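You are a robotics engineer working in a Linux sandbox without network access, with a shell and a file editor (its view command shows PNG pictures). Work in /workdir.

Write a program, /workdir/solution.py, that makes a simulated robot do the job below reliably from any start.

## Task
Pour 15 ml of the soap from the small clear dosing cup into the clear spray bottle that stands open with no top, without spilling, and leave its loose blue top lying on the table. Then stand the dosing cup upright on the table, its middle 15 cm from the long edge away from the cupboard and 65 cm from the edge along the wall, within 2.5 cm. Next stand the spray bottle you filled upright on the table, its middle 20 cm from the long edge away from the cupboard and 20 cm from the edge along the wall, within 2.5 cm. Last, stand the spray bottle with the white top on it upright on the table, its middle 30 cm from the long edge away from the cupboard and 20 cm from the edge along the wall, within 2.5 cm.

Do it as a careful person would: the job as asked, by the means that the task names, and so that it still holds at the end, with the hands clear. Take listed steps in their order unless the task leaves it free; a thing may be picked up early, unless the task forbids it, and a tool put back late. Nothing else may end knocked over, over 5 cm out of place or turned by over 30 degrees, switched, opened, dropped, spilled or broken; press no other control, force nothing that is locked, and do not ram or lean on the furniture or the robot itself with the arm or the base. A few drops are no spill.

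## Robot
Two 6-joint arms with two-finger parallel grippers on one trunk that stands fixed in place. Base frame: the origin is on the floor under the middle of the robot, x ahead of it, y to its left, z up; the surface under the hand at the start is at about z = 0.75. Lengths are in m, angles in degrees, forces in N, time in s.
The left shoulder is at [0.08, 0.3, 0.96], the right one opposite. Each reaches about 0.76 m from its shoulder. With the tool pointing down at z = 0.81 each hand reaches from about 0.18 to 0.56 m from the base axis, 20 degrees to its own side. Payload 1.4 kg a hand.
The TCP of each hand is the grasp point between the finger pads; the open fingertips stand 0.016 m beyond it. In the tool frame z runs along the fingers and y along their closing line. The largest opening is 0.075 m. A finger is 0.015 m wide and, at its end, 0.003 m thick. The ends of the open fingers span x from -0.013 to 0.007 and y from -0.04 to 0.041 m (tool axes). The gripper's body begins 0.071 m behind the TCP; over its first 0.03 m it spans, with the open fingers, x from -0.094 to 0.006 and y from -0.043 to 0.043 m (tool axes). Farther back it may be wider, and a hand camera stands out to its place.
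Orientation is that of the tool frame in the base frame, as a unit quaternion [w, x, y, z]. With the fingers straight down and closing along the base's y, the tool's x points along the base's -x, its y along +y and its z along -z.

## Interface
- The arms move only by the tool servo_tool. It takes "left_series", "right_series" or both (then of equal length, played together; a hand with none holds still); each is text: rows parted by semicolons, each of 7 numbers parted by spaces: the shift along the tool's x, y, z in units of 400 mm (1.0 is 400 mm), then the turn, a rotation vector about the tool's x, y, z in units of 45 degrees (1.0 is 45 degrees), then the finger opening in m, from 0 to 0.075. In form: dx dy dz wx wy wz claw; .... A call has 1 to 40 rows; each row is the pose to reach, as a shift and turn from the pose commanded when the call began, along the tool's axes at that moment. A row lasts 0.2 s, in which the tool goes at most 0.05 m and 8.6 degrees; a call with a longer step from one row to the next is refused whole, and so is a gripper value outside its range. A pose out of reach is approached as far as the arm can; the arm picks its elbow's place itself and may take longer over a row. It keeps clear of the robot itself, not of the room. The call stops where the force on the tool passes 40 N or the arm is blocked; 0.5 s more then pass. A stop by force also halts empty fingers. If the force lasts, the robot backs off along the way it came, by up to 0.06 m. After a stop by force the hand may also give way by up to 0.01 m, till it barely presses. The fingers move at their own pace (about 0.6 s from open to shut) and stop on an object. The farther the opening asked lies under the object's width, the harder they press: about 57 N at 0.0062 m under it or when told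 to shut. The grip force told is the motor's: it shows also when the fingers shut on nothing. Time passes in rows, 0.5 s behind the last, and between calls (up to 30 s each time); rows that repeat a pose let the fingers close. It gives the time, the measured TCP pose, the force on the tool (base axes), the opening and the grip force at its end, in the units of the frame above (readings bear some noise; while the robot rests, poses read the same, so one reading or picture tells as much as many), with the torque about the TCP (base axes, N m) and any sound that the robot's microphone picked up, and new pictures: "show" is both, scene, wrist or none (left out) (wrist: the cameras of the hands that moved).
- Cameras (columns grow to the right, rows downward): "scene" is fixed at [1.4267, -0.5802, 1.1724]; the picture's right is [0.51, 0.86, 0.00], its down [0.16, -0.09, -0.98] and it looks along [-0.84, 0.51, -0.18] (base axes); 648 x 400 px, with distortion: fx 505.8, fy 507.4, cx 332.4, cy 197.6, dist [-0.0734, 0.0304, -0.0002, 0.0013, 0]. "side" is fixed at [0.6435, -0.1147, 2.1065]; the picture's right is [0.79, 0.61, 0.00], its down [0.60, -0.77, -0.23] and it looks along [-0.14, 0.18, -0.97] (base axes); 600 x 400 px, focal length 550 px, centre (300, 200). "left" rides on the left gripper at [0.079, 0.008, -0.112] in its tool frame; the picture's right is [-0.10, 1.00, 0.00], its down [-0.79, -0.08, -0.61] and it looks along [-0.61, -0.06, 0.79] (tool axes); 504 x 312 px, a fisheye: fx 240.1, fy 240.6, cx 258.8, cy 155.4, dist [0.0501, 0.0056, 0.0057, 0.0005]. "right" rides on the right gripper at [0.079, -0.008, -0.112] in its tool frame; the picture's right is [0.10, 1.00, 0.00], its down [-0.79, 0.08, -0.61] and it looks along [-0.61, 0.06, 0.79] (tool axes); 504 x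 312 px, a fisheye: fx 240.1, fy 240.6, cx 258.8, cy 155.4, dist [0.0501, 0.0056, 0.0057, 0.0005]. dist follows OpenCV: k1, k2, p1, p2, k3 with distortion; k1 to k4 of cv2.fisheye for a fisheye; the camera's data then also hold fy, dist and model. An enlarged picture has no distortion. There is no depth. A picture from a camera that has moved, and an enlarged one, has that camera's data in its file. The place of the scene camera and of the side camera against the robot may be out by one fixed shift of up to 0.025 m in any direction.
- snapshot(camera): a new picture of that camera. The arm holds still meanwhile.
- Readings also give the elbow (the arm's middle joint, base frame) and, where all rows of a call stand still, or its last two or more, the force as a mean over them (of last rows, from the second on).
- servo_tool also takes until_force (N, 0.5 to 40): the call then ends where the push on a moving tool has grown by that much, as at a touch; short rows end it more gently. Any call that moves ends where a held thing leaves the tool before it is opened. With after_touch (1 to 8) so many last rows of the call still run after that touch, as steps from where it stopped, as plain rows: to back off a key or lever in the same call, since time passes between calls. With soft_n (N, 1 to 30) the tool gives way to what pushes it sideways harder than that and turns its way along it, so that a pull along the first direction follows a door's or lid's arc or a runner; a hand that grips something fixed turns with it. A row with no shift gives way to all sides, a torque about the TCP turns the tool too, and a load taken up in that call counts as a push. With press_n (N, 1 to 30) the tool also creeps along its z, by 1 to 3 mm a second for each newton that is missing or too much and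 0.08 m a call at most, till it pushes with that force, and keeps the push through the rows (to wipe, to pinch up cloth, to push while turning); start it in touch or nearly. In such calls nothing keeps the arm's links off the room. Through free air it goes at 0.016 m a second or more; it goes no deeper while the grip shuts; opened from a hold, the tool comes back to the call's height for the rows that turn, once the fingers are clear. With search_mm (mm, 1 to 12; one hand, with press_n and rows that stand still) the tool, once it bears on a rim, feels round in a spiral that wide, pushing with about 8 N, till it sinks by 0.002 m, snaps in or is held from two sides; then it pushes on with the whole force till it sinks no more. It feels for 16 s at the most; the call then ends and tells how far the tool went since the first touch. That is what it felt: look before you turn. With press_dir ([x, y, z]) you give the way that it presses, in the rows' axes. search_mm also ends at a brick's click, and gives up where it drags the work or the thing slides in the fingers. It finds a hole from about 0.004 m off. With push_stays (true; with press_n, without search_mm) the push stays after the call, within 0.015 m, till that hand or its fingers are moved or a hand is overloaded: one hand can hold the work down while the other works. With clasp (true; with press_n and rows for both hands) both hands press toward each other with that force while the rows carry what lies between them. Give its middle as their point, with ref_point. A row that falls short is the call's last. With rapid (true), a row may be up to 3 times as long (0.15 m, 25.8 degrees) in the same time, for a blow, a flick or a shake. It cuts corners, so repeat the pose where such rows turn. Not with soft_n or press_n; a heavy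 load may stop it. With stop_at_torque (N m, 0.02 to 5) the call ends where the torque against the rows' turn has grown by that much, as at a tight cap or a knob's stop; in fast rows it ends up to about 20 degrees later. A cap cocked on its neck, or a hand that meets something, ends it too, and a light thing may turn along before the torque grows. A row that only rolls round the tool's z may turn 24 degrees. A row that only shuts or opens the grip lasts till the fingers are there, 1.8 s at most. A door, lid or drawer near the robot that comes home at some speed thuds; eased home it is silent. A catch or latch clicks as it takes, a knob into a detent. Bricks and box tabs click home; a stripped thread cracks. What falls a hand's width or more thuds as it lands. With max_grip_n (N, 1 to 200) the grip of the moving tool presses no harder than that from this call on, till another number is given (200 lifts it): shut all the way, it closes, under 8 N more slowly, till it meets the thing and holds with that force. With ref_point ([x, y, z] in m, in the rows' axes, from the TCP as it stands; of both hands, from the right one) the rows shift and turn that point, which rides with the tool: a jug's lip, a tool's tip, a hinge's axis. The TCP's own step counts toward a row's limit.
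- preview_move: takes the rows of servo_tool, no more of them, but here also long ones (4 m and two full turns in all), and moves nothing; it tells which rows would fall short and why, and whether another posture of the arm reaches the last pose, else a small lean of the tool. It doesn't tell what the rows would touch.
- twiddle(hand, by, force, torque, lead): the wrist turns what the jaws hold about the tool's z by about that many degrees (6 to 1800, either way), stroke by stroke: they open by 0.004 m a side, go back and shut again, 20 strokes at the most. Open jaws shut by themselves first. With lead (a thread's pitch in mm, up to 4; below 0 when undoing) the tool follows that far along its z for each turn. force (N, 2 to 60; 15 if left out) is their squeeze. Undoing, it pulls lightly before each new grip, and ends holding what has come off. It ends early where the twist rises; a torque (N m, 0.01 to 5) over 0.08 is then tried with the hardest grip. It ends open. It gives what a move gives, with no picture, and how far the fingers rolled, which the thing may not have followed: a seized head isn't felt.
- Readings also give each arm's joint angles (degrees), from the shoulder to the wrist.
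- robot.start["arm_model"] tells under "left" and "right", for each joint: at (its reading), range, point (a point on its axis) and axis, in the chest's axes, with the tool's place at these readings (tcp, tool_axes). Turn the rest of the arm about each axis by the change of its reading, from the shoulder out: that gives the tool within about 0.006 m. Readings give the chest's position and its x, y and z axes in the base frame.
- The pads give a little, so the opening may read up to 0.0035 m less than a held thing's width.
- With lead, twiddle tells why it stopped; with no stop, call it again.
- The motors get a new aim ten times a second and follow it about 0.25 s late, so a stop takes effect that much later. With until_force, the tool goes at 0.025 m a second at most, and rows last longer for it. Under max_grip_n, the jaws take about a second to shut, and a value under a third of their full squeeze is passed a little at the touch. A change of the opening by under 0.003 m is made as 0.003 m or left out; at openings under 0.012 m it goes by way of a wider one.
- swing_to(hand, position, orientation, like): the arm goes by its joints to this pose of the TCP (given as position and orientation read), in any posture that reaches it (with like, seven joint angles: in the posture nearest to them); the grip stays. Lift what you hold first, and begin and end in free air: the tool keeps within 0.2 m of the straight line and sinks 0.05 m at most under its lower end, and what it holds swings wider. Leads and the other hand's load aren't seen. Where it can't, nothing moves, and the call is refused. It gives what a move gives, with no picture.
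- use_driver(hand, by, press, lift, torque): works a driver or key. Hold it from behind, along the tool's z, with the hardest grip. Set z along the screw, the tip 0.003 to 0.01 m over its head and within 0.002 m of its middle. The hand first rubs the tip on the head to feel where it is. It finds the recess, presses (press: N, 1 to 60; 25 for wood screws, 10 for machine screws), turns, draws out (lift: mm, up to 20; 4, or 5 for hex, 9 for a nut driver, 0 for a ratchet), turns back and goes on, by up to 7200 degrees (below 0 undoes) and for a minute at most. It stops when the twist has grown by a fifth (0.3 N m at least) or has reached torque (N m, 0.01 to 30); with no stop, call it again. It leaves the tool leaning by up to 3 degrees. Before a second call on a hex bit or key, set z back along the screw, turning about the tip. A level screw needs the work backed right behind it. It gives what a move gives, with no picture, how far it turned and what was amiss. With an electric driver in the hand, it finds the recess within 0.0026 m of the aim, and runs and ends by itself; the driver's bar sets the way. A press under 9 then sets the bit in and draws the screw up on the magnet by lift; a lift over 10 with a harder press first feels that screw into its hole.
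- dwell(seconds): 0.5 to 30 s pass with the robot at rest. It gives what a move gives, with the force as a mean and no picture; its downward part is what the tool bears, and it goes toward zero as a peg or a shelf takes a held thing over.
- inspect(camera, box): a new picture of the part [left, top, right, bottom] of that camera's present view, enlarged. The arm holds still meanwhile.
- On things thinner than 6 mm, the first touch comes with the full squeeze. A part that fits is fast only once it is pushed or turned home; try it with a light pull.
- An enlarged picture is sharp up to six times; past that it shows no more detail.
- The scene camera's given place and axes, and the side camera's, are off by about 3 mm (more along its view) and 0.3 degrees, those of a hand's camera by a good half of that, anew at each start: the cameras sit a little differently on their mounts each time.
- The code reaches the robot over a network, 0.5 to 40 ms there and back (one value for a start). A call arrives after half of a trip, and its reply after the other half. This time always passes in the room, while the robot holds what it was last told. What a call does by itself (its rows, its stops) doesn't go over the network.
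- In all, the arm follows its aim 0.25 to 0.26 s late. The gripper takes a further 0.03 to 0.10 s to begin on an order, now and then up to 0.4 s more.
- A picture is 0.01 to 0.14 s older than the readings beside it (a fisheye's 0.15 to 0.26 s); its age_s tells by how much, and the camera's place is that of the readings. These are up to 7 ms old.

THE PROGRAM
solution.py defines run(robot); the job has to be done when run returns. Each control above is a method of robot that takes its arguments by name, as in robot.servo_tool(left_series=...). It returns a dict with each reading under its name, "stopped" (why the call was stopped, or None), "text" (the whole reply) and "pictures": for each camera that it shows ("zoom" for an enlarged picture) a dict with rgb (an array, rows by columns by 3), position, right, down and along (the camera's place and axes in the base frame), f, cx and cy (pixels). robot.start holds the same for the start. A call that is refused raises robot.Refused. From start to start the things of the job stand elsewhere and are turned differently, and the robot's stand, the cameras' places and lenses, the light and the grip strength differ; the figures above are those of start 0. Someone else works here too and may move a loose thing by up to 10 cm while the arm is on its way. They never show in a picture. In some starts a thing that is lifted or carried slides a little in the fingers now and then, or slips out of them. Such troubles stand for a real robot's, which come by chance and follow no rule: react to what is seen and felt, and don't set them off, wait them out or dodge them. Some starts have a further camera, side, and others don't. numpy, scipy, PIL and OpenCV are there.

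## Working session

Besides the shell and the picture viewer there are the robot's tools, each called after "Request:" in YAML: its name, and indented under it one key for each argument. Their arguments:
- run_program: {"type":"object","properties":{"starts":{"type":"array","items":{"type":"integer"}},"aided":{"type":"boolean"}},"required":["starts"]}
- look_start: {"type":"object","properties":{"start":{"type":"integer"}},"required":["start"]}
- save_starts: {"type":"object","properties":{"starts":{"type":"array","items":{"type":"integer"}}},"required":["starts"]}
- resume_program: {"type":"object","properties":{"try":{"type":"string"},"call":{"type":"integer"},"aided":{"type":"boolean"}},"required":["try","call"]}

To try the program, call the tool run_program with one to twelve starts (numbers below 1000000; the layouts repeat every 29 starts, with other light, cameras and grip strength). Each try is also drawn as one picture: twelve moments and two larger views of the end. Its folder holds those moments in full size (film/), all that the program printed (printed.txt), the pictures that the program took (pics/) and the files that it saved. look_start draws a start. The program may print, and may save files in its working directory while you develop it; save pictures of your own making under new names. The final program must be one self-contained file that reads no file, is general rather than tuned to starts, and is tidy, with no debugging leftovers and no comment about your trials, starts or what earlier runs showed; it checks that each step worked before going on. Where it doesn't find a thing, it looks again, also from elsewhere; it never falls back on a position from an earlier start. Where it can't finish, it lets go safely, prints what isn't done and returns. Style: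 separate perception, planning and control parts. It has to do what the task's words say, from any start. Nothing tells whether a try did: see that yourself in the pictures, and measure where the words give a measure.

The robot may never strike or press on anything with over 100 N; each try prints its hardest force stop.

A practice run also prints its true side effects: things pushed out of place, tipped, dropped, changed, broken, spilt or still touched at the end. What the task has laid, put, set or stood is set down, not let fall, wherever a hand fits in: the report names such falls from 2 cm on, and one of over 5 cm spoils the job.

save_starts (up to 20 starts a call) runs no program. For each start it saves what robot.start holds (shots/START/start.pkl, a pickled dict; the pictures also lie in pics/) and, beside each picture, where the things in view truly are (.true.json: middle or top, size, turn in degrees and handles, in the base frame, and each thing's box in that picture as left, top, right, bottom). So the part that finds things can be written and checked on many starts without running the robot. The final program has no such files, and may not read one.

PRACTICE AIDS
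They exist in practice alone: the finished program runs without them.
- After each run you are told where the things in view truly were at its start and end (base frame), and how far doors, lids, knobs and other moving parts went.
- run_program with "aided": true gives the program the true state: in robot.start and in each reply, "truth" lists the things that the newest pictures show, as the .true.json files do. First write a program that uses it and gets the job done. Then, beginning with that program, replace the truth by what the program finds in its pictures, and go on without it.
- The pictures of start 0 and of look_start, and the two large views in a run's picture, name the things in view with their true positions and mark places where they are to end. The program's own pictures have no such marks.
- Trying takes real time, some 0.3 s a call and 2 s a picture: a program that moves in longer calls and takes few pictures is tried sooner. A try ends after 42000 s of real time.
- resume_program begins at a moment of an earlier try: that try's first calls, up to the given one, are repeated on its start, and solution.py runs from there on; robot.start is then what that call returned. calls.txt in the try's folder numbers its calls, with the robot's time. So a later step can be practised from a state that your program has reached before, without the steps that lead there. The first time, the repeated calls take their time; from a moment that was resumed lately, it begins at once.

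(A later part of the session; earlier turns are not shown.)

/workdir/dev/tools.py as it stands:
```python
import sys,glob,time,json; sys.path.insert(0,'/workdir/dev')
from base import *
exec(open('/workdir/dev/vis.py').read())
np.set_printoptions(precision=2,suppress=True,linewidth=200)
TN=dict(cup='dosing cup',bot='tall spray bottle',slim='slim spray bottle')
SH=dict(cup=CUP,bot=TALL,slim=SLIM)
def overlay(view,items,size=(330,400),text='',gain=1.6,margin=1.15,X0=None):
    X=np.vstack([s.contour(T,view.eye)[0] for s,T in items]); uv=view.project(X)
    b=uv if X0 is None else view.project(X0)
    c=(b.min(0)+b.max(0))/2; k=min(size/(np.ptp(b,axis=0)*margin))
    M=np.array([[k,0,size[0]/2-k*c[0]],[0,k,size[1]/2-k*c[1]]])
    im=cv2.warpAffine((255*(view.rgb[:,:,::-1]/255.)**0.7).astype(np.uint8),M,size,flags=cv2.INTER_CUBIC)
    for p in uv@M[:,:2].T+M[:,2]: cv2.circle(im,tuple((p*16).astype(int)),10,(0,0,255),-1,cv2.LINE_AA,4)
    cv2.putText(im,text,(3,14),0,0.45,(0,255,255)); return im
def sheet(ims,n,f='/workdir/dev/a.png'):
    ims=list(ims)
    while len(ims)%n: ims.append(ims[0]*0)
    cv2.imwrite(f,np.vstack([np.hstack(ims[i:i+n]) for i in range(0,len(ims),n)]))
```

```bash
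cd /workdir && cat src/5_control.py src/6_job.py
```

```text
# ---------------------------------------------------------------------------------------------------
# Control
# ---------------------------------------------------------------------------------------------------

CARRY_HEIGHT = 0.03


def errors(shift=0.0, turn=0.0, slide=0.0, swivel=0.0):
    """The covariance of a hand's shift and turn, and of its load's slide and swivel between the pads."""
    return np.diag(np.repeat([shift, turn, slide, swivel], [3, 3, 2, 1]) ** 2)


UNKNOWN = errors(0.015, 3 * DEG)  # how far off a hand may be before it has seen anything
PLAY = errors(0.005, 2 * DEG)  # how far it may jump by the play in its joints
SLIP = errors(slide=0.008, swivel=10 * DEG)
CREEP = errors(slide=0.002, swivel=2.5 * DEG)  # a slip too small to notice


class Arm:
    """One arm, moved and read in the room frame."""

    def __init__(self, robot, side):
        self.robot, self.side = robot, side
        self.model = ArmModel(robot.start, side)
        self.note(robot.start)
        self.command, self.opening = self.reading, MAX_OPENING
        self.friction, self.sag = np.array([0.2, 0.65, 0.35, 0.35, 0.42, 0.27]) * DEG, np.zeros(6)
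        self.forget()
        self.camera = Camera(robot, side, self)
        self.parked = carried(lookout(self.model), hand_spheres(MAX_OPENING))

    def forget(self):
        """Start afresh, with an empty hand that is taken to be where it is read."""
        self.shift, self.twist, self.doubt = np.eye(4), np.eye(4), UNKNOWN
        self.load = self.hold = self.seen_hold = None  # the load's pose in the tool frame: reckoned, and last seen

    def note(self, reply):
        R = Rotation.from_quat(np.roll(reply[f'{self.side}_orientation'], -1)).as_matrix()
        self.reading, self.width = pose(reply[f'{self.side}_position'], R), reply[f'{self.side}_gripper_width']

    @property
    def pose(self):
        return self.shift @ self.reading @ self.twist

    @property
    def load_pose(self):
        return self.pose @ self.hold

    @property
    def holding(self):
        return self.load is not None and self.opening == 0 and self.width > 0.01

    @property
    def spheres(self):
        links = self.model.spheres(np.nan_to_num(self.model.joints(self.reading)))
        return np.vstack([carried(self.shift, links), carried(self.pose, hand_spheres(self.width))])

    def joints(self, T):
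        return self.model.joints(inv(self.shift) @ T @ inv(self.twist))

    def leverage(self, point):
        """How the errors of the hand and of its hold shift and turn a thing at the point."""
        tcp, (x, jaws, z), wrist = self.pose[:3, 3], self.pose[:3, :3].T, apply(self.pose, WRIST)
        H = np.eye(6, 9)
        H[:3, 3:] = np.transpose([*np.cross(np.eye(3), point - wrist), x, z, np.cross(jaws, point - tcp)])
        H[3:, 8] = jaws
        return H

    def slack(self, point):
        """How far from its place a thing at the point may show to the hand's camera."""
        H = self.leverage(point)[:3, :6]
        return 2 * np.sqrt(np.linalg.eigvalsh(H @ self.doubt[:6, :6] @ H.T)[-1])

    def learn(self, shape, expected, found, hand=0, hold=0):
        """Correct the hand's pose and its hold by a fit, as a Kalman filter does.

        hand and hold give the signs with which their errors show in the fit. Tells whether it was believable.
        """
        wrist, surprise = apply(self.pose, WRIST), discrepancy(shape, expected, found)
        H = self.leverage(apply(expected, shape.middle)) * np.repeat([hand, hold], [6, 3])
        for doubt in [self.doubt] + [self.doubt + PLAY + CREEP] * int(found.score > 0.75):
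            weights = inv(H @ doubt @ H.T + found.doubt)
            if surprise @ weights @ surprise < 30:
                gain = doubt @ H.T @ weights
                step = gain @ surprise
                seen = pose(step[:3]) @ turn_about(wrist, step[3:6]) @ self.pose
                self.twist = turn_about(WRIST, rotvec(self.reading[:3, :3].T @ seen[:3, :3]))
                self.shift = pose(apply(seen, WRIST) - apply(self.reading, WRIST))
                if self.load:
                    self.hold = pose([step[6], 0, step[7]], rot([0, step[8], 0])) @ self.hold
                self.doubt = doubt - gain @ H @ doubt
                return True
        return False

    def play(self, commands, **options):
        commands = through([self.command, *commands], 0.045, 8 * DEG)
        for first in range(0, len(commands), 40):
            part = commands[first:first + 40]
            steps = inv(self.command) @ part
            rows = np.hstack([steps[:, :3, 3] / 0.4, rotvec(steps[:, :3, :3]) / (45 * DEG)])
            series = '; '.join(' '.join(f'{v:.6f}' for v in (*row, self.opening)) for row in rows)
            reply = self.robot.servo_tool(**{f'{self.side}_series': series}, **options)
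            self.note(reply)
            self.command = self.reading if reply['stopped'] else part[-1]
            if reply['stopped']:
                raise Trouble(f"the {self.side} arm was stopped: {reply['stopped']}")

    def follow(self, way, free=True):
        """Go through the poses, leading each joint by what its friction holds it back.

        A move through free air also serves to learn that lead better.
        """
        goals, change = self.joints(way), inv(self.pose) @ way[-1]
        if not np.isfinite(goals).all():
            raise Trouble(f'the {self.side} arm does not reach that far')
        length, turn = norm(change[:3, 3]), norm(rotvec(change[:3, :3]))
        self.doubt = self.doubt + errors(0.0002 + 0.02 * length + 0.002 * turn, 0.001 + 0.1 * length + 0.04 * turn)
        mark, sense, aims = self.model.joints(self.reading), np.zeros(6), []
        for q in goals:
            moving = np.abs(q - mark) > 0.1 * DEG
            sense, mark = np.where(moving, np.sign(q - mark), sense), np.where(moving, q, mark)
            aims.append(q + self.sag + sense * self.friction)
        self.play(self.model.tool(np.array(aims)))
        miss = np.nan_to_num(goals[-1] - self.model.joints(self.reading))
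        if free and np.abs(miss).max() > 2 * DEG:
            self.command = self.model.tool(aims[-1] - miss)
        elif free:
            lesson = 0.07 * np.clip(miss, -0.6 * DEG, 0.6 * DEG)
            self.sag, self.friction = self.sag + lesson * np.abs(sense), self.friction + lesson * sense

    def move(self, *waypoints, step=0.025, within=0.01):
        """Go through the waypoints, and make sure of the last."""
        goal = waypoints[-1]
        for attempt in range(4):
            self.follow(through([self.pose, *waypoints], step, 6 * DEG, eased=True))
            miss, waypoints = norm(goal[:3, 3] - self.pose[:3, 3]), [goal]
            if miss < within:
                return
            if attempt and miss > within + 0.007:
                raise Trouble(f'the {self.side} arm is held back')

    def grip(self, opening, **options):
        self.opening = opening
        self.play([self.command] * 4, **options)

    def wait(self, seconds):
        self.note(self.robot.dwell(seconds=seconds))


class Handler:
    """Takes up, carries and stands things, guided by the cameras."""

    def __init__(self, robot):
        self.arms = [Arm(robot, side) for side in ('right', 'left')]
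        self.room = Room(robot, self.arms)

    @property
    def planner(self):
        return Planner(self.room, self.room.poses)

    def other(self, arm):
        return self.arms[1 - self.arms.index(arm)]

    def track(self, arm, cameras, reach):
        """Correct the load's pose by what the cameras show of it. Tells whether any shows it."""
        seen = False
        for camera in cameras:
            found = self.room.measure(camera, arm.load, reach)
            if found:
                found = found._replace(doubt=found.doubt + scatter(camera.error, 1.5 * DEG))
                seen |= arm.learn(arm.load, arm.load_pose, found, hand=1, hold=1)
        return seen

    def view_load(self, arm):
        view = arm.holding and arm.camera.look(arm.load.hull(arm.load_pose, 0.025), self.room.blinds(arm.load))
        if not view:
            raise Trouble(f'the {arm.load.name} is not in the {arm.side} hand')
        return view

    def has_slipped(self, arm):
        """See whether the load has slid in the fingers, and take note of how it sits now."""
        shape, before = arm.load, arm.pose @ arm.seen_hold
        found = fit_held(self.view_load(arm), shape, before, arm.pose)
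        slide = discrepancy(shape, before, found)
        if found.score > 0.45 and slide @ inv(found.doubt) @ slide < 16:
            return False
        arm.doubt = arm.doubt + SLIP
        if found.score > SEEN:
            arm.seen_hold = inv(arm.pose) @ found.pose
            now, doubt = align(before, found.pose) @ arm.load_pose, found.doubt + scatter(0.002, 3 * DEG)
            arm.learn(shape, arm.load_pose, found._replace(pose=now, doubt=doubt), hold=1)
        return True

    def take(self, shape, arm, hand):
        room = self.room
        over, near, _ = approach(hand)
        grasp = inv(room.poses[shape]) @ np.array([near, hand])
        arm.opening = MAX_OPENING
        arm.move(over)
        if max(room.update(arm).values(), default=0) > 0.01:
            raise Trouble('a thing has been moved')
        room.orient(self.other(arm), room.poses)
        near, hand = room.poses[shape] @ grasp
        for waypoints, within in (([near], 0.006), ([near, hand], 0.004), ([hand], 0.002)):
            if not room.sight(arm, shape):
                raise Trouble(f'the {shape.name} is not where it was')
            arm.opening = opening_for(shape)
            arm.move(*waypoints, step=0.015, within=within)
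        self.close_on(arm, shape)
        arm.move(pose(UP * CARRY_HEIGHT) @ arm.pose, step=0.008, within=0.007)
        self.has_slipped(arm)
        self.track(arm, room.onlookers(arm), 0.012)

    def close_on(self, arm, shape):
        facing = pose(0 * UP, rot(UP * heading_of(arm.pose[:3, 2])))
        arm.load, arm.hold = shape, inv(arm.pose) @ self.room.poses.pop(shape) @ facing
        arm.seen_hold, arm.doubt = arm.hold, np.pad(arm.doubt[:6, :6], (0, 3)) + CREEP
        arm.grip(0, max_grip_n=shape.grip_force)
        found = refine(self.view_load(arm), shape, arm.load_pose, 0.0025, DEG)
        if found.score > SEEN:
            arm.hold = arm.seen_hold = inv(arm.pose) @ align(arm.load_pose, found.pose) @ arm.load_pose

    def travel(self, arm, hand):
        arm.move(*chosen(self.planner.route(arm, hand), f'carry the {arm.load.name}'))

    def put(self, arm, place):
        shape = arm.load
        self.has_slipped(arm)
        hand = chosen(self.planner.put(arm, shape, place, for_standing(shape, arm.hold)), f'stand the {shape.name}')
        self.travel(arm, pose(UP * CARRY_HEIGHT) @ hand)
        arm.doubt = arm.doubt + CREEP
        for look in range(4):
            if not self.has_slipped(arm) and look:
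                break
            self.track(arm, self.room.onlookers(arm), 0.03)
            upright = align(arm.pose @ for_standing(shape, arm.hold), pose(place + UP * 0.007))
            arm.move(upright @ arm.pose, step=0.008, within=0.003)
        self.touch_down(arm)
        arm.grip(opening_for(shape))
        self.room.poses[shape], arm.load = pose(place), None
        self.park(arm)

    def touch_down(self, arm):
        """Lower the load in small steps till it is seen to sink no more, but keep the hand off the table."""
        height, lowest = self.room.height_of(arm), max(0.002 - clearance(arm.load, arm.hold), -0.007)
        for _ in range(4):
            step = min(height - lowest, 0.005)
            if step < 0.0015:
                return
            arm.follow(between(arm.pose, pose(UP * -step) @ arm.pose, 0.002, DEG), free=False)
            before, height = height, self.room.height_of(arm)
            if before - height < 0.4 * step and height < 0.006:
                return

    def park(self, arm):
        arm.move(*retreat(arm))

    def let_go(self, arm):
        """Stand what the arm holds at a free place nearby, and take the hand away."""
        if arm.holding:
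            below, planner = np.r_[arm.load_pose[:2, 3], TABLE_Z], self.planner
            hold = for_standing(arm.load, arm.hold)
            plans = [Plan(planner.put(arm, arm.load, spot, hold).cost + norm(spot - below), spot)
                     for spot in [below, *planner.spots(below)]]
            self.put(arm, chosen(cheapest(plans), f'stand the {arm.load.name}'))
        else:
            arm.grip(arm.opening or MAX_OPENING)
            arm.forget()
            self.park(arm)

    def survey(self):
        """Clear the hands and find everything, with the hands' cameras if the fixed ones do not."""
        room = self.room
        for arm in self.arms:
            self.let_go(arm)
        room.survey()
        for post, arm in itertools.product([(), (42 * DEG, 0.33)], self.arms):
            if room.missing() or room.table is None:
                arm.move(lookout(arm.model, *post))
                room.search(arm)
                self.park(arm)
        if room.missing() or room.table is None:
            raise Trouble(f"the {room.missing()[0].name if room.missing() else 'table'} is not found standing")
        room.update()


class Doser:
    """Pours from the cup in an arm's hand, while the other cameras watch the lip and the level in the bottle."""

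    def __init__(self, handler, arm):
        self.handler, self.room, self.arm = handler, handler.room, arm
        self.gauges = {}  # cameras that are centred on the bottle's mouth, with the bottle's pose as each shows it
        self.room.update(arm)
        mouth = UP * OPEN_BOTTLE.height
        self.room.sight(handler.other(arm), OPEN_BOTTLE)
        for camera in self.room.onlookers(arm):
            found = self.room.measure(camera, OPEN_BOTTLE, 0.006)
            if found:
                gauge = camera.centred(apply(found.pose, mouth), apply(self.room.poses[OPEN_BOTTLE], mouth))
                self.gauges[gauge] = gauge.pose @ inv(camera.pose) @ found.pose

    def arrived(self):
        """The amount in the bottle, which has to stand where it stood."""
        amounts = []
        for gauge, bottle in self.gauges.items():
            found = not gauge.is_above(bottle) and self.room.measure(gauge, OPEN_BOTTLE, 0.006)
            if found and norm(np.cross(unit(bottle[:3, 3] - found.view.eye), (found.pose - bottle)[:3, 3])) < 0.004:
                amounts.append(soap_amount(found._replace(pose=bottle), OPEN_BOTTLE))
        if not amounts:
            raise Trouble('the open spray bottle is not where it was')
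        return min(amounts)

    def watch(self, pour, reach):
        """Correct the cup's pose against the bottle, and tell the amount in the bottle."""
        arm, handler = self.arm, self.handler
        slipped = handler.has_slipped(arm)
        tracked = handler.track(arm, self.gauges, reach)
        if not (self.room.sight(arm, OPEN_BOTTLE) or tracked):
            raise Trouble('the cup is not seen over the bottle')
        way = pour.sweep((55 * DEG, 80 * DEG), (GAP, GAP)) @ inv(arm.hold)
        if slipped and handler.planner.crowding(arm, way, hand_spheres(arm.width), 0.02) == np.inf:
            raise Trouble('the cup has slid too far to pour')
        return self.arrived()

    def tip(self, cups, turn):
        self.arm.follow(through([self.arm.pose, *cups @ inv(self.arm.hold)], 0.008, turn))

    def pour(self, first, last):
        """Pour the dose, given the cup's brimming tilts before and after. Gives the tilt reached.

        The level in the bottle shows late, so it may end the pouring sooner but never prolongs it.
        """
        arm = self.arm
        pour = chosen(self.handler.planner.pour(arm, arm.hold, first, last), 'pour')
        back = pose(-0.02 * direction(pour.heading))  # from there the hand's camera sees the mouth
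        self.handler.travel(arm, back @ pour.cup(0, 0.03) @ inv(arm.hold))
        self.handler.has_slipped(arm)
        tilt = first - 14 * DEG
        try:
            self.tip(back @ pour.sweep((0, tilt), (0.03, 0.03)), 3 * DEG)
            self.watch(pour, 0.035)
            tilt = first - 4 * DEG
            arm.move(back @ pour.cup(tilt, 0.02) @ inv(arm.hold), step=0.008)
            self.watch(pour, 0.012)
            tilt = first + DEG
            arm.move(pour.cup(tilt, GAP) @ inv(arm.hold), step=0.008, within=0.002)
            while self.watch(pour, 0.01) < DOSE - 0.5 and tilt < last + CLING:
                tilt += min(last + CLING - tilt + 0.01 * DEG, 4.5 * DEG)
                self.tip(pour.cup(tilt, GAP)[None], 0.5 * DEG)
                arm.wait(1)
            return tilt
        finally:
            if arm.holding:
                self.withdraw(pour, tilt)

    def withdraw(self, pour, tilt):
        """Let the last drop fall into the mouth, then lift the cup and bring it upright."""
        lip, less = apply(self.arm.load_pose, pour.lip), tilt - 15 * DEG
        cups = pour.sweep((tilt, less), (GAP, GAP + 0.003))
        self.tip(pose(lip - apply(cups[0], pour.lip)) @ cups[1:], 2 * DEG)
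        self.arm.wait(2)
        self.tip(pour.sweep((less, 0), (0.03, 0.03)), 4 * DEG)


# ---------------------------------------------------------------------------------------------------
# The job
# ---------------------------------------------------------------------------------------------------

class Job:
    """The task's steps. Each looks at how things stand first, so that it can be taken up again."""

    def __init__(self, robot):
        self.robot, self.handler = robot, Handler(robot)
        self.room, self.surveyed, self.placed = self.handler.room, False, []
        self.fill, self.steepest = 0.0, 0.0  # what the cup held at first, and how far it has been tilted

    def look(self):
        unseen = self.room.poses.keys() - self.room.update().keys()
        if unseen:
            raise Trouble(f'the {unseen.pop().name} is not where it was')

    def prepare(self, step, purpose):
        """Plan a step, after standing a thing elsewhere if the step would be awkward as things are."""
        plan = step(self.handler.planner)
        if plan.cost > EASY:
            loose = [shape for shape in (OPEN_BOTTLE, CUP, CAPPED_BOTTLE) if shape not in self.placed]
            cost, choice = self.handler.planner.rearrangement(loose, step)
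            if cost + EASY / 2 < plan.cost:
                self.carry(*choice, *self.handler.planner.carry(*choice).choice)
                plan = step(self.handler.planner)
        return chosen(plan, purpose)

    def carry(self, shape, place, arm, hand):
        self.handler.take(shape, arm, hand)
        self.handler.put(arm, place)
        self.look()

    def dose(self):
        """Pour till the bottle's level or the cup's shows the dose; the cup is stood at its goal to read them."""
        for _ in range(3):
            left, arrived = self.room.amount_in(CUP), self.room.amount_in(OPEN_BOTTLE)
            self.fill = max(self.fill, left)
            if max(arrived + 0.6, self.fill - left) > DOSE - 1:
                return
            if left < 1:
                raise Trouble('no soap is seen in the cup')
            first = brimming_tilt(left)
            last = brimming_tilt(self.fill - DOSE) + np.clip(self.steepest - CLING - first, 0, 6 * DEG)
            arm, hand = self.prepare(lambda planner: planner.dosing(first, last), 'pour')
            self.handler.take(CUP, arm, hand)
            self.steepest = Doser(self.handler, arm).pour(first, last)
            self.handler.put(arm, self.room.place(*GOALS[CUP]))
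            self.look()
        raise Trouble('the bottle holds too little')

    def stand(self, shape):
        goal = self.room.place(*GOALS[shape])
        for tolerance in (0.014, 0.014, 0.018):
            if norm(self.room.poses[shape][:3, 3] - goal) < tolerance:
                self.placed.append(shape)
                return
            self.carry(shape, goal, *self.prepare(lambda planner: planner.carry(shape, goal), f'move the {shape.name}'))
        raise Trouble(f'the {shape.name} keeps missing its place')

    def attempt(self, step, *args):
        """Take a step, starting over with a new survey after trouble. Tells whether it got done."""
        for _ in range(6):
            try:
                if not self.surveyed:
                    self.handler.survey()
                    self.surveyed = True
                step(*args)
                return True
            except (Trouble, self.robot.Refused) as trouble:
                print(f'Starting over: {trouble}.')
                self.surveyed = False
        return False

    def give_up(self):
        for arm in self.handler.arms:
            try:
                self.handler.let_go(arm)
            except (Trouble, self.robot.Refused) as trouble:
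                print(f'The {arm.side} hand is not clear: {trouble}.')


def run(robot):
    job = Job(robot)
    steps = [(f'pouring {DOSE:.0f} ml into the open spray bottle', job.dose)]
    steps += [(f'standing the {shape.name} at its place', job.stand, shape) for shape in SHAPES]
    steps += steps[1:]  # things may have been moved meanwhile
    for number, (_, *step) in enumerate(steps):
        if not job.attempt(*step):
            job.give_up()
            print('Not done:', '; '.join(what for what, *_ in steps[number:max(number + 1, 4)]))
            return
    print('Done.')
```

```bash
cd /workdir && cat runs/023_start317/printed.txt | tail -30; tail -5 runs/023_start317/calls.txt | cut -c1-300; ls runs/023_start317; free -g; nproc; cat dev/sum.py; cat dev/trace.py; cat dev/build.sh
```

```text
29 31.6 s inspect
30 31.7 s inspect
31 31.9 s inspect
32 33.0 s inspect
33 33.3 s inspect
calls.txt
film
film.png
pics
printed.txt
solution.py
               total        used        free      shared  buff/cache   available
Mem:               3           0           3           0           0           3
Swap:              0           0           0
2
"""sum.py RUNPREFIX : pour summary per try"""
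import sys,glob,re,numpy as np
for d in sorted(glob.glob('/workdir/runs/%s*'%sys.argv[1])):
    L=open(d+'/trace.txt').read().split('\n'); out=[]; soap=[]; lip=[]; te=[]
    def flush():
        global soap
        if soap: out.append('['+' '.join(soap)+']'); soap=[]
    W=[]
    for l in L:
        m=re.search(r'soap (\w+) (\w+) ([\d.]+)',l)
        if m: soap.append(('' if soap and last==m[1] else m[1][0]+':')+'%.1f'%float(m[3])); last=m[1]
        if 'WATCH' in l:
            v=[float(x) for x in re.findall(r'-?\d+\.?\d*',l)]
            W.append('%.0f%s=%s'%(v[4],'/%.0f'%v[9] if len(v)>9 else '',','.join(soap)[2:])); soap=[]
            if v[1]>0 and len(v)>9 and v[9]>57: lip.append(v[6:9])
        if 'TAKE' in l or 'PUT' in l or 'TROUBLE' in l:
            out+=W[-4:]; W=[]; flush()
            if 'TROUBLE' in l: out.append('!')
    flush(); lip=np.array(lip)
    print(d.split('start')[1],' '.join(out),*(('lip',lip.min(0),lip.max(0)) if len(lip) else ()))


# ======== development trace (not part of the final file) ========
import pickle as _pk, time as _tm, traceback as _tb
np.set_printoptions(precision=1, suppress=True, linewidth=200)
_TN = {CUP: 'dosing cup', OPEN_BOTTLE: 'tall spray bottle', CAPPED_BOTTLE: 'slim spray bottle'}
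_SN = {CUP: 'cup', OPEN_BOTTLE: 'bot', CAPPED_BOTTLE: 'slim'}
_S = dict(n=0, t=0, truth={}, cam='', fits=[], views=[], calls=[]); _LOG = []
def _p(*a): _LOG.append('%6.1f ' % _S['t'] + ' '.join(str(x) for x in a))
class _Robot:
    def __init__(s, r):
        s.r, s.start, s.Refused = r, dict(r.start), r.Refused
        if _NO_SIDE: s.start['pictures'] = {k: v for k, v in r.start['pictures'].items() if k != 'side'}
        _S['truth'].update({t['name']: t for t in r.start.get('truth', [])})
    def __getattr__(s, name):
        def call(**kw):
            r = getattr(s.r, name)(**kw)
            _S['t'] = r.get('time', _S['t']); _S['truth'].update({t['name']: t for t in r.get('truth') or []})
            if name == 'inspect': _S['n'] += 1; _S['cam'] = kw['camera']
            else: _S['calls'].append((name, kw, {k: v for k, v in r.items() if k != 'pictures'}))
            if r['stopped']: _p('STOPPED', r['stopped'])
            for k in r:
                if 'sound' in k or 'heard' in k: _p('SOUND', r[k])
            return r
        return call
def _wrap(owner, name, after=None, before=None):
    f = owner[name] if isinstance(owner, dict) else getattr(owner, name, None)
    if f is None: return
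    def g(*a, **k):
        if before: before(*a, **k)
        r = f(*a, **k)
        if after: after(r, *a, **k)
        return r
    owner.__setitem__(name, g) if isinstance(owner, dict) else setattr(owner, name, g)
def _view(v, cam, *a): v.n, v.cam = _S['n'], cam.name; _S['views'].append((v.n, v.cam, v.eye.copy(), v.axes.copy()))
def _fit(F, view, shape, expected, reach=0, lean=0, *a):
    if not hasattr(view, 'n'): return
    held = isinstance(reach, np.ndarray)
    if held: reach, lean = 0.02, DEG
    d = apply(F.pose, shape.middle) - apply(expected, shape.middle)
    _S['fits'].append((view.n, view.cam, _SN[shape], expected, reach, lean, F.pose, F.score, view.eye.copy(), view.axes.copy(), view.blinds, dict(_S['truth'])))
    _p('   #%d %-5s %-4s %.2f vis %.2f' % (view.n, 'HELD' if held else view.cam, _SN[shape], F.score, len(view.contour(shape, F.pose)[0]) / len(shape.contour(F.pose, view.eye)[0])), d * 1e3, rotvec(align(expected, F.pose)[:3, :3]) / DEG, 'tilt %.1f' % (tilt_of(F.pose) / DEG))
def _true(shape, T):
    t = _S['truth'].get(_TN[shape])
    if not t: return ''
    return 'vs truth %s tilt %.1f/%s' % ((apply(T, UP * t['size'][2] / 2) - t['centre']) * 1e3, tilt_of(T) / DEG, t['tilt'])
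def _pre(arm, *a, **k): _S['before'] = arm.pose
def _corr(ok, arm, *a, **k):
    _p('  learn', ok, (arm.pose[:3, 3] - _S['before'][:3, 3]) * 1e3, 'shift', np.round(arm.shift[:3, 3] * 1e3), 'twist', rotvec(arm.twist[:3, :3]) / DEG,
       *((_true(arm.load, arm.load_pose), 'hold', apply(inv(arm.hold), 0 * UP) * 1e3, '%.1f' % (np.arcsin(-arm.hold[2, 2]) / DEG)) if arm.load else ()))
def _follow(_, arm, way, free=True):
    r = _S['calls'][-1][2]
    _p('  move', arm.side, len(way), 'to', np.round(way[-1][:3, 3] * 1e3), 'miss', (arm.pose[:3, 3] - way[-1][:3, 3]) * 1e3, 'q', np.round(arm.joints(arm.pose) / DEG), 'F', np.round(r[arm.side + '_force']), 'w %.1f' % (arm.width * 1e3))
_wrap(Camera, 'enlarge', _view); _wrap(globals(), 'fit', _fit); _wrap(globals(), 'fit_held', _fit); _wrap(Handler, 'has_slipped', lambda r, *a: r and _p('SLIPPED')); _wrap(Arm, 'learn', _corr, _pre); _wrap(Arm, 'follow', _follow)
_wrap(globals(), 'soap_amount', lambda r, F, sh, *a: _p('      soap', _SN[sh], F.view.cam, '%.2f ml' % r))
_wrap(globals(), 'find_table', lambda T, v: _p('table', None if T is None else (T[:3, 3] * 1e3, round(heading_of(T[:3, 0]) / DEG, 2))))
def _chosen(p, why):
    _p(' plan', why, '%.2f' % p.cost)
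    if isinstance(p.choice, Pour): _G['pour'] = p.choice
_G = {}
_wrap(globals(), 'chosen', before=_chosen)
_wrap(Room, 'height_of', lambda h, room, arm: _p('  height %.1f' % (h * 1e3), _S['truth'].get(_TN[arm.load], {}).get('foot_top_z'), _S['truth'].get(_TN[arm.load], {}).get('tilt')))
_wrap(Room, 'update', lambda m, room, *a: _p('update', *['%s %s %s' % (_SN[s], T[:2, 3] * 1e3, _true(s, T)) for s, T in room.poses.items()], 'clutter', len(room.clutter)))
def _watch(ml, d, *a):
    pour, C = _G['pour'], d.arm.load_pose; R = rot(-UP * pour.heading); rel = apply(C, pour.lip) - apply(pour.bottle, UP * OPEN_BOTTLE.height); extra = ()
    if _S['truth']:
        c, b = (_S['truth'][_TN[s]] for s in (CUP, OPEN_BOTTLE))
        extra = ('true', R @ (rel + np.subtract(c['centre'], b['centre']) - apply(C, CUP.middle) + apply(pour.bottle, OPEN_BOTTLE.middle)), c['tilt'])
    _p(' WATCH lip', R @ rel * 1e3, 'tilt %.1f ml %.2f' % (tilt_of(C) / DEG, ml), *[x * 1e3 if isinstance(x, np.ndarray) else x for x in extra])
_wrap(Doser, 'watch', _watch)
for _n in ('take', 'put', 'park', 'survey', 'let_go'):
    _wrap(Handler, _n, before=lambda *a, _n=_n, **k: _p(_n.upper(), *[_SN[x] for x in a if isinstance(x, Shape)]))
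_wrap(Trouble, '__init__', before=lambda s, *a: _p('TROUBLE', *a))
_run = run
def run(robot):
    t0, c0 = _tm.time(), _tm.process_time()
    try: _run(_Robot(robot))
    except Exception: _p(_tb.format_exc()); print(_tb.format_exc()[-600:])
    open('trace.txt', 'w').write('\n'.join(_LOG) + '\n'); _pk.dump(_S, open('trace.pkl', 'wb'))
    print('pictures', _S['n'], 'real %.0f cpu %.0f' % (_tm.time() - t0, _tm.process_time() - c0), [l for l in _LOG if 'SLIPPED' in l or 'SOUND' in l])
_wrap(globals(), 'chosen', before=lambda p, why: isinstance(p.choice, Pour) and _p(' POUR spin %.0f heading %.0f' % (p.choice.spin / DEG, p.choice.heading / DEG)))
#!/bin/bash
# build.sh [final|noside]
cd /workdir; cat src/*.py > solution.py
[ "$1" = final ] && exit
echo "_NO_SIDE = $([ "$1" = noside ] && echo True || echo False)" >> solution.py; cat dev/trace.py >> solution.py
python3 -c "import solution" && rm -rf __pycache__
```

```bash
cd /workdir && python3 dev/sum.py 023 2>&1 | cut -c1-260
```

```text
0 [c:21.4 20.7 b:0.0 0.0] 68/68=5.3,2.2 73/73=9.1,7.7 77/77=9.3,8.1 79/79=9.3,8.1 [c:5.3 5.4 b:8.3] lip [ 5.7 -1.6 16.8] [ 7.   3.3 24.7]
300 [c:21.1 21.4 b:0.0 0.0 0.0] 70/71=5.9 72/73=11.6 76/78=13.8 77/79=14.4 [c:3.9 2.7 b:15.9 15.3 16.5] lip [ 5.  -2.  12.9] [ 6.5  1.8 24.1]
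301 [c:21.1 20.9 b:0.0 0.0 0.0] 69/69=5.0,3.2 72/73=10.9,8.6 76/77=12.5,10.3 78/79=13.7 [c:4.1 3.6 b:14.6 12.9 13.8] lip [ 5.3 -6.9 14.8] [10.9  0.7 24.9]
302 [c:21.4 21.2 b:0.0] 54/54=0.0 58/58=0.0 63/63=0.0 68/68=4.1 ! [c:10.1 10.1 b:8.3] 65/65=8.3,7.3 70/70=8.4,7.3 74/75=9.8,8.2 78/79=13.2 [c:5.4 b:14.3 13.3] lip [ 5.2 -1.2 11.4] [ 9.9  8.6 25.2]
309 [c:21.4 21.6 b:0.0 0.0 0.0] 67/67=3.4 72/72=7.2 76/76=7.2 78/77=7.0 [c:7.0 6.8 b:7.5 6.9 7.3] lip [ 4.8 -2.3 20.3] [ 6.4  0.7 21.1]
312 [c:21.2 b:0.0 0.0] 68/67=4.5 73/72=8.8 77/76=0.0 78/77=14.2 [c:0.0 3.9 b:15.1 16.6 14.4] lip [ 6.8 -2.4 21.1] [ 8.5  0.9 25.6]
313 [c:21.2 20.4 b:0.0] 68/68=5.6,4.5 73/73=9.1,8.3 77/77=9.0,8.0 78/78=9.3,8.6 [c:5.3 5.2 b:15.2] lip [ 6.  -2.  17.8] [ 7.9  0.9 24.4]
314 [c:21.4 21.4 b:0.0] 67/67=4.2,3.5 72/73=4.2,3.4 76/77=11.2,9.8 78/78=11.6,9.8 [c:5.9 6.1 b:10.8 10.7] lip [ 5.5 -0.3 20.3] [ 7.9  0.9 23.6]
315 [c:21.1 21.5 b:0.0 0.0 0.0] 68/67=5.0,4.2 72/72=8.7,6.7 77/76=13.6,12.4 78/78=13.6,12.3 [c:6.1 6.6 b:14.5 14.5 14.6] lip [ 4.  -0.7 17.7] [ 6.3  1.2 22.7]
316 [c:20.9 b:0.0 0.0] 68/69=4.3,5.9 73/73=9.4,9.1 77/78=13.6,13.8 78/79=14.8,15.0 [c:0.0 5.0 b:15.6 16.3 15.2] lip [ 6.6 -2.9 20.1] [ 8.4  0.3 26.2]
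Traceback (most recent call last):
  File "/workdir/dev/sum.py", line 4, in <module>
    L=open(d+'/trace.txt').read().split('\n'); out=[]; soap=[]; lip=[]; te=[]
      ~~~~^^^^^^^^^^^^^^^^
FileNotFoundError: [Errno 2] No such file or directory: '/workdir/runs/023_start317/trace.txt'
```

```bash
cd /workdir && dmesg 2>/dev/null | tail -5; cat /sys/fs/cgroup/memory.events 2>/dev/null; cat /sys/fs/cgroup/memory.peak 2>/dev/null; cat dev/lib.py dev/t_pour.py dev/t_pour2.py dev/t_fin.py; for d in runs/023_*; do echo $d $(cat $d/printed.txt | tr '\n' ' ' | cut -c1-250); done
```

```text
import sys,glob,time,json,pickle
for _f in sorted(glob.glob('/workdir/src/*.py')): exec(compile(open(_f).read(),_f,'exec'))
np.set_printoptions(precision=2,suppress=True,linewidth=200)
TN={CUP:'dosing cup',OPEN_BOTTLE:'tall spray bottle',CAPPED_BOTTLE:'slim spray bottle'}
_s=open('/workdir/dev/tools.py').read(); exec(_s[_s.index('def overlay'):])
def shot(i):
    s=pickle.load(open(f'/workdir/shots/{i}/start.pkl','rb')); T={}
    for f in glob.glob(f'/workdir/shots/{i}/pics/*.true.json'):
        for t in json.load(open(f))['things']: T[t['name']]=t
    return s,T
def plain_view(p):
    p=dict(p)
    if 'dist' in p:
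        K=np.array([[p['f'],0,p['cx']],[0,p['fy'],p['cy']],[0,0,1]]); K2=K.copy(); K2[1,1]=p['f']
        m=cv2.initUndistortRectifyMap(K,p['dist'],None,K2,p['rgb'].shape[1::-1],cv2.CV_32FC1); p['rgb']=cv2.remap(p['rgb'],*m,cv2.INTER_CUBIC)
    return View(p,camera_pose(p))
SN={'cup':CUP,'bot':OPEN_BOTTLE,'slim':CAPPED_BOTTLE}
class Run:
    def __init__(s,d):
        s.d=sorted(glob.glob(f'/workdir/runs/{d}'))[-1]; s.S=pickle.load(open(s.d+'/trace.pkl','rb'))
        s.files=sorted(glob.glob(s.d+'/pics/*_zoom.png'),key=lambda f:int(f.split('/')[-1].split('_')[0]))
    def view(s,n):
        f=s.files[n-1]; p=json.load(open(f[:-3]+'json')); p['rgb']=cv2.imread(f)[:,:,::-1]
        _,cam,eye,axes=s.S['views'][n-1]; v=View(p,pose(eye,axes)); v.cam=cam; v.n=n; return v
    def fits(s,n): return [f for f in s.S['fits'] if f[0]==n]
    def show(s,n,size=(400,440),**k):
        F=s.fits(n); return overlay(s.view(n),[(SN[f[2]],f[6]) for f in F],size,'#%d '%n+' '.join('%s %.2f'%(f[2],f[7]) for f in F),**k)
def crop(v,X,size=(400,330),txt=''):
    b=v.project(X); c=(b.min(0)+b.max(0))/2; k=min(size/np.ptp(b,axis=0))
    M=np.array([[k,0,size[0]/2-k*c[0]],[0,k,size[1]/2-k*c[1]]])
    a=cv2.warpAffine((255*(v.rgb[:,:,::-1]/255.)**0.65).astype(np.uint8),M,size,flags=cv2.INTER_CUBIC); cv2.putText(a,txt,(3,14),0,.45,(0,255,255)); return a
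def ball(c,r): return c+r*np.vstack([np.eye(3),-np.eye(3)])
def reading(r,side): return pose(r[side+'_position'],Rotation.from_quat(np.roll(r[side+'_orientation'],-1)).as_matrix())
from lib import *
r=Run(sys.argv[1]); rows=[]
for cam in sys.argv[2:]:
    F=[f for f in r.S['fits'] if f[1]==cam and f[2]=='cup' and tilt_of(f[3])>56*DEG and f[4]<0.015][-6:]
    ims=[]
    for f in F:
        v=r.view(f[0]); v.eye,v.axes=f[8],f[9]; T=f[6]; lip=apply(T,UP*CUP.height)+CUP.radius*unit(-UP+T[:3,2]*T[2,2])
        im=crop(v,ball(lip-UP*.012,.028),(260,300))
        if cam!='scene': im=np.ascontiguousarray(im[::-1,::-1])
        cv2.putText(im,'#%d %.0f'%(f[0],tilt_of(T)/DEG),(3,14),0,.45,(0,255,255)); ims.append(im)
    rows+=ims+[np.zeros((300,260,3),np.uint8)]*(6-len(ims))
sheet(rows,6)
from lib import *
ims=[]
for d in sorted(glob.glob('/workdir/runs/%s'%sys.argv[1])):
    r=Run(d.split('/')[-1])
    F=[f for f in r.S['fits'] if f[1]!='side' and f[2]=='cup' and 61*DEG<tilt_of(f[3])<74*DEG and f[4]<0.015]
    side=lambda f: abs(np.cross(unit(f[3][:3,2]*[1,1,0]),unit((f[8]-f[3][:3,3])*[1,1,0]))[2])
    if not F: continue
    cam=max(F,key=lambda f: side(f)+0.35*(f[1]!='scene'))[1]
    F=[f for f in F if f[1]==cam][:2]
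    for f in F:
        v=r.view(f[0]); v.eye,v.axes=f[8],f[9]; T=f[6]; lip=apply(T,UP*CUP.height)+CUP.radius*unit(-UP+T[:3,2]*T[2,2])
        im=crop(v,ball(lip-UP*.014,.024),(200,250))
        if cam!='scene': im=np.ascontiguousarray(im[::-1,::-1])
        cv2.putText(im,'%s #%d %.0f s%.1f'%(d.split('start')[1],f[0],tilt_of(f[3])/DEG,side(f)),(3,14),0,.45,(0,0,255)); ims.append(im)
sheet(ims,8)
from lib import *
import re
for d in sorted(glob.glob('/workdir/runs/%s'%sys.argv[1])):
    r=Run(d.split('/')[-1]); L=open(d+'/trace.txt').read().split('\n')
    F=[f for f in r.S['fits'] if f[2]=='cup' and 52*DEG<tilt_of(f[3])<65*DEG and f[4]==0.02]
    f=F[-1]; T=f[3]; down=T[:3,:3].T@-UP; spin=-heading_of(down)
    i=next(i for i,l in enumerate(L) if '#%d '%f[0] in l); h=[l for l in L[:i] if ' hold ' in l][-1]; w=[l for l in L[:i] if ' move ' in l][-1]
    v=[float(x) for x in re.findall(r'-?\d+\.?\d*',h[h.index('hold'):])]; width=float(w.split()[-1])/1e3
    H=pose(np.array(v[:3])/1e3,hand_axes(0,v[3]*DEG))
    tips=np.array([[x,s*(width/2+y),.016] for x in (-.005,.005) for y in (0,.003) for s in [np.sign(-spin)]])
    p=Pour(np.eye(4),0,spin); X=apply(p.cup(59*DEG,GAP)@H,tips)-UP*OPEN_BOTTLE.height
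    print(d.split('start')[1],'spin %.0f'%(spin/DEG),v,'w',width,'tip',(X.mean(0)*1e3).round(),'r %.1f'%(norm(X[:,:2]).min()*1e3), w[w.index('q'):w.index('F')])
runs/023_start0 Done. pictures 223 real 1731 cpu 99 []
runs/023_start300 Done. pictures 192 real 1811 cpu 83 []
runs/023_start301 Done. pictures 192 real 1973 cpu 91 []
runs/023_start302 Starting over: the cup is not seen over the bottle. Done. pictures 251 real 2229 cpu 111 []
runs/023_start309 Done. pictures 164 real 1587 cpu 77 []
runs/023_start312 Done. pictures 198 real 1883 cpu 99 []
runs/023_start313 Done. pictures 191 real 1848 cpu 82 [' 259.2 SLIPPED']
runs/023_start314 Done. pictures 190 real 1630 cpu 86 []
runs/023_start315 Done. pictures 179 real 1732 cpu 81 [' 132.9 SLIPPED']
runs/023_start316 Done. pictures 187 real 1784 cpu 83 [' 180.1 SLIPPED', ' 216.9 SLIPPED']
runs/023_start317
runs/023_start318 Done. pictures 177 real 1829 cpu 80 []
```

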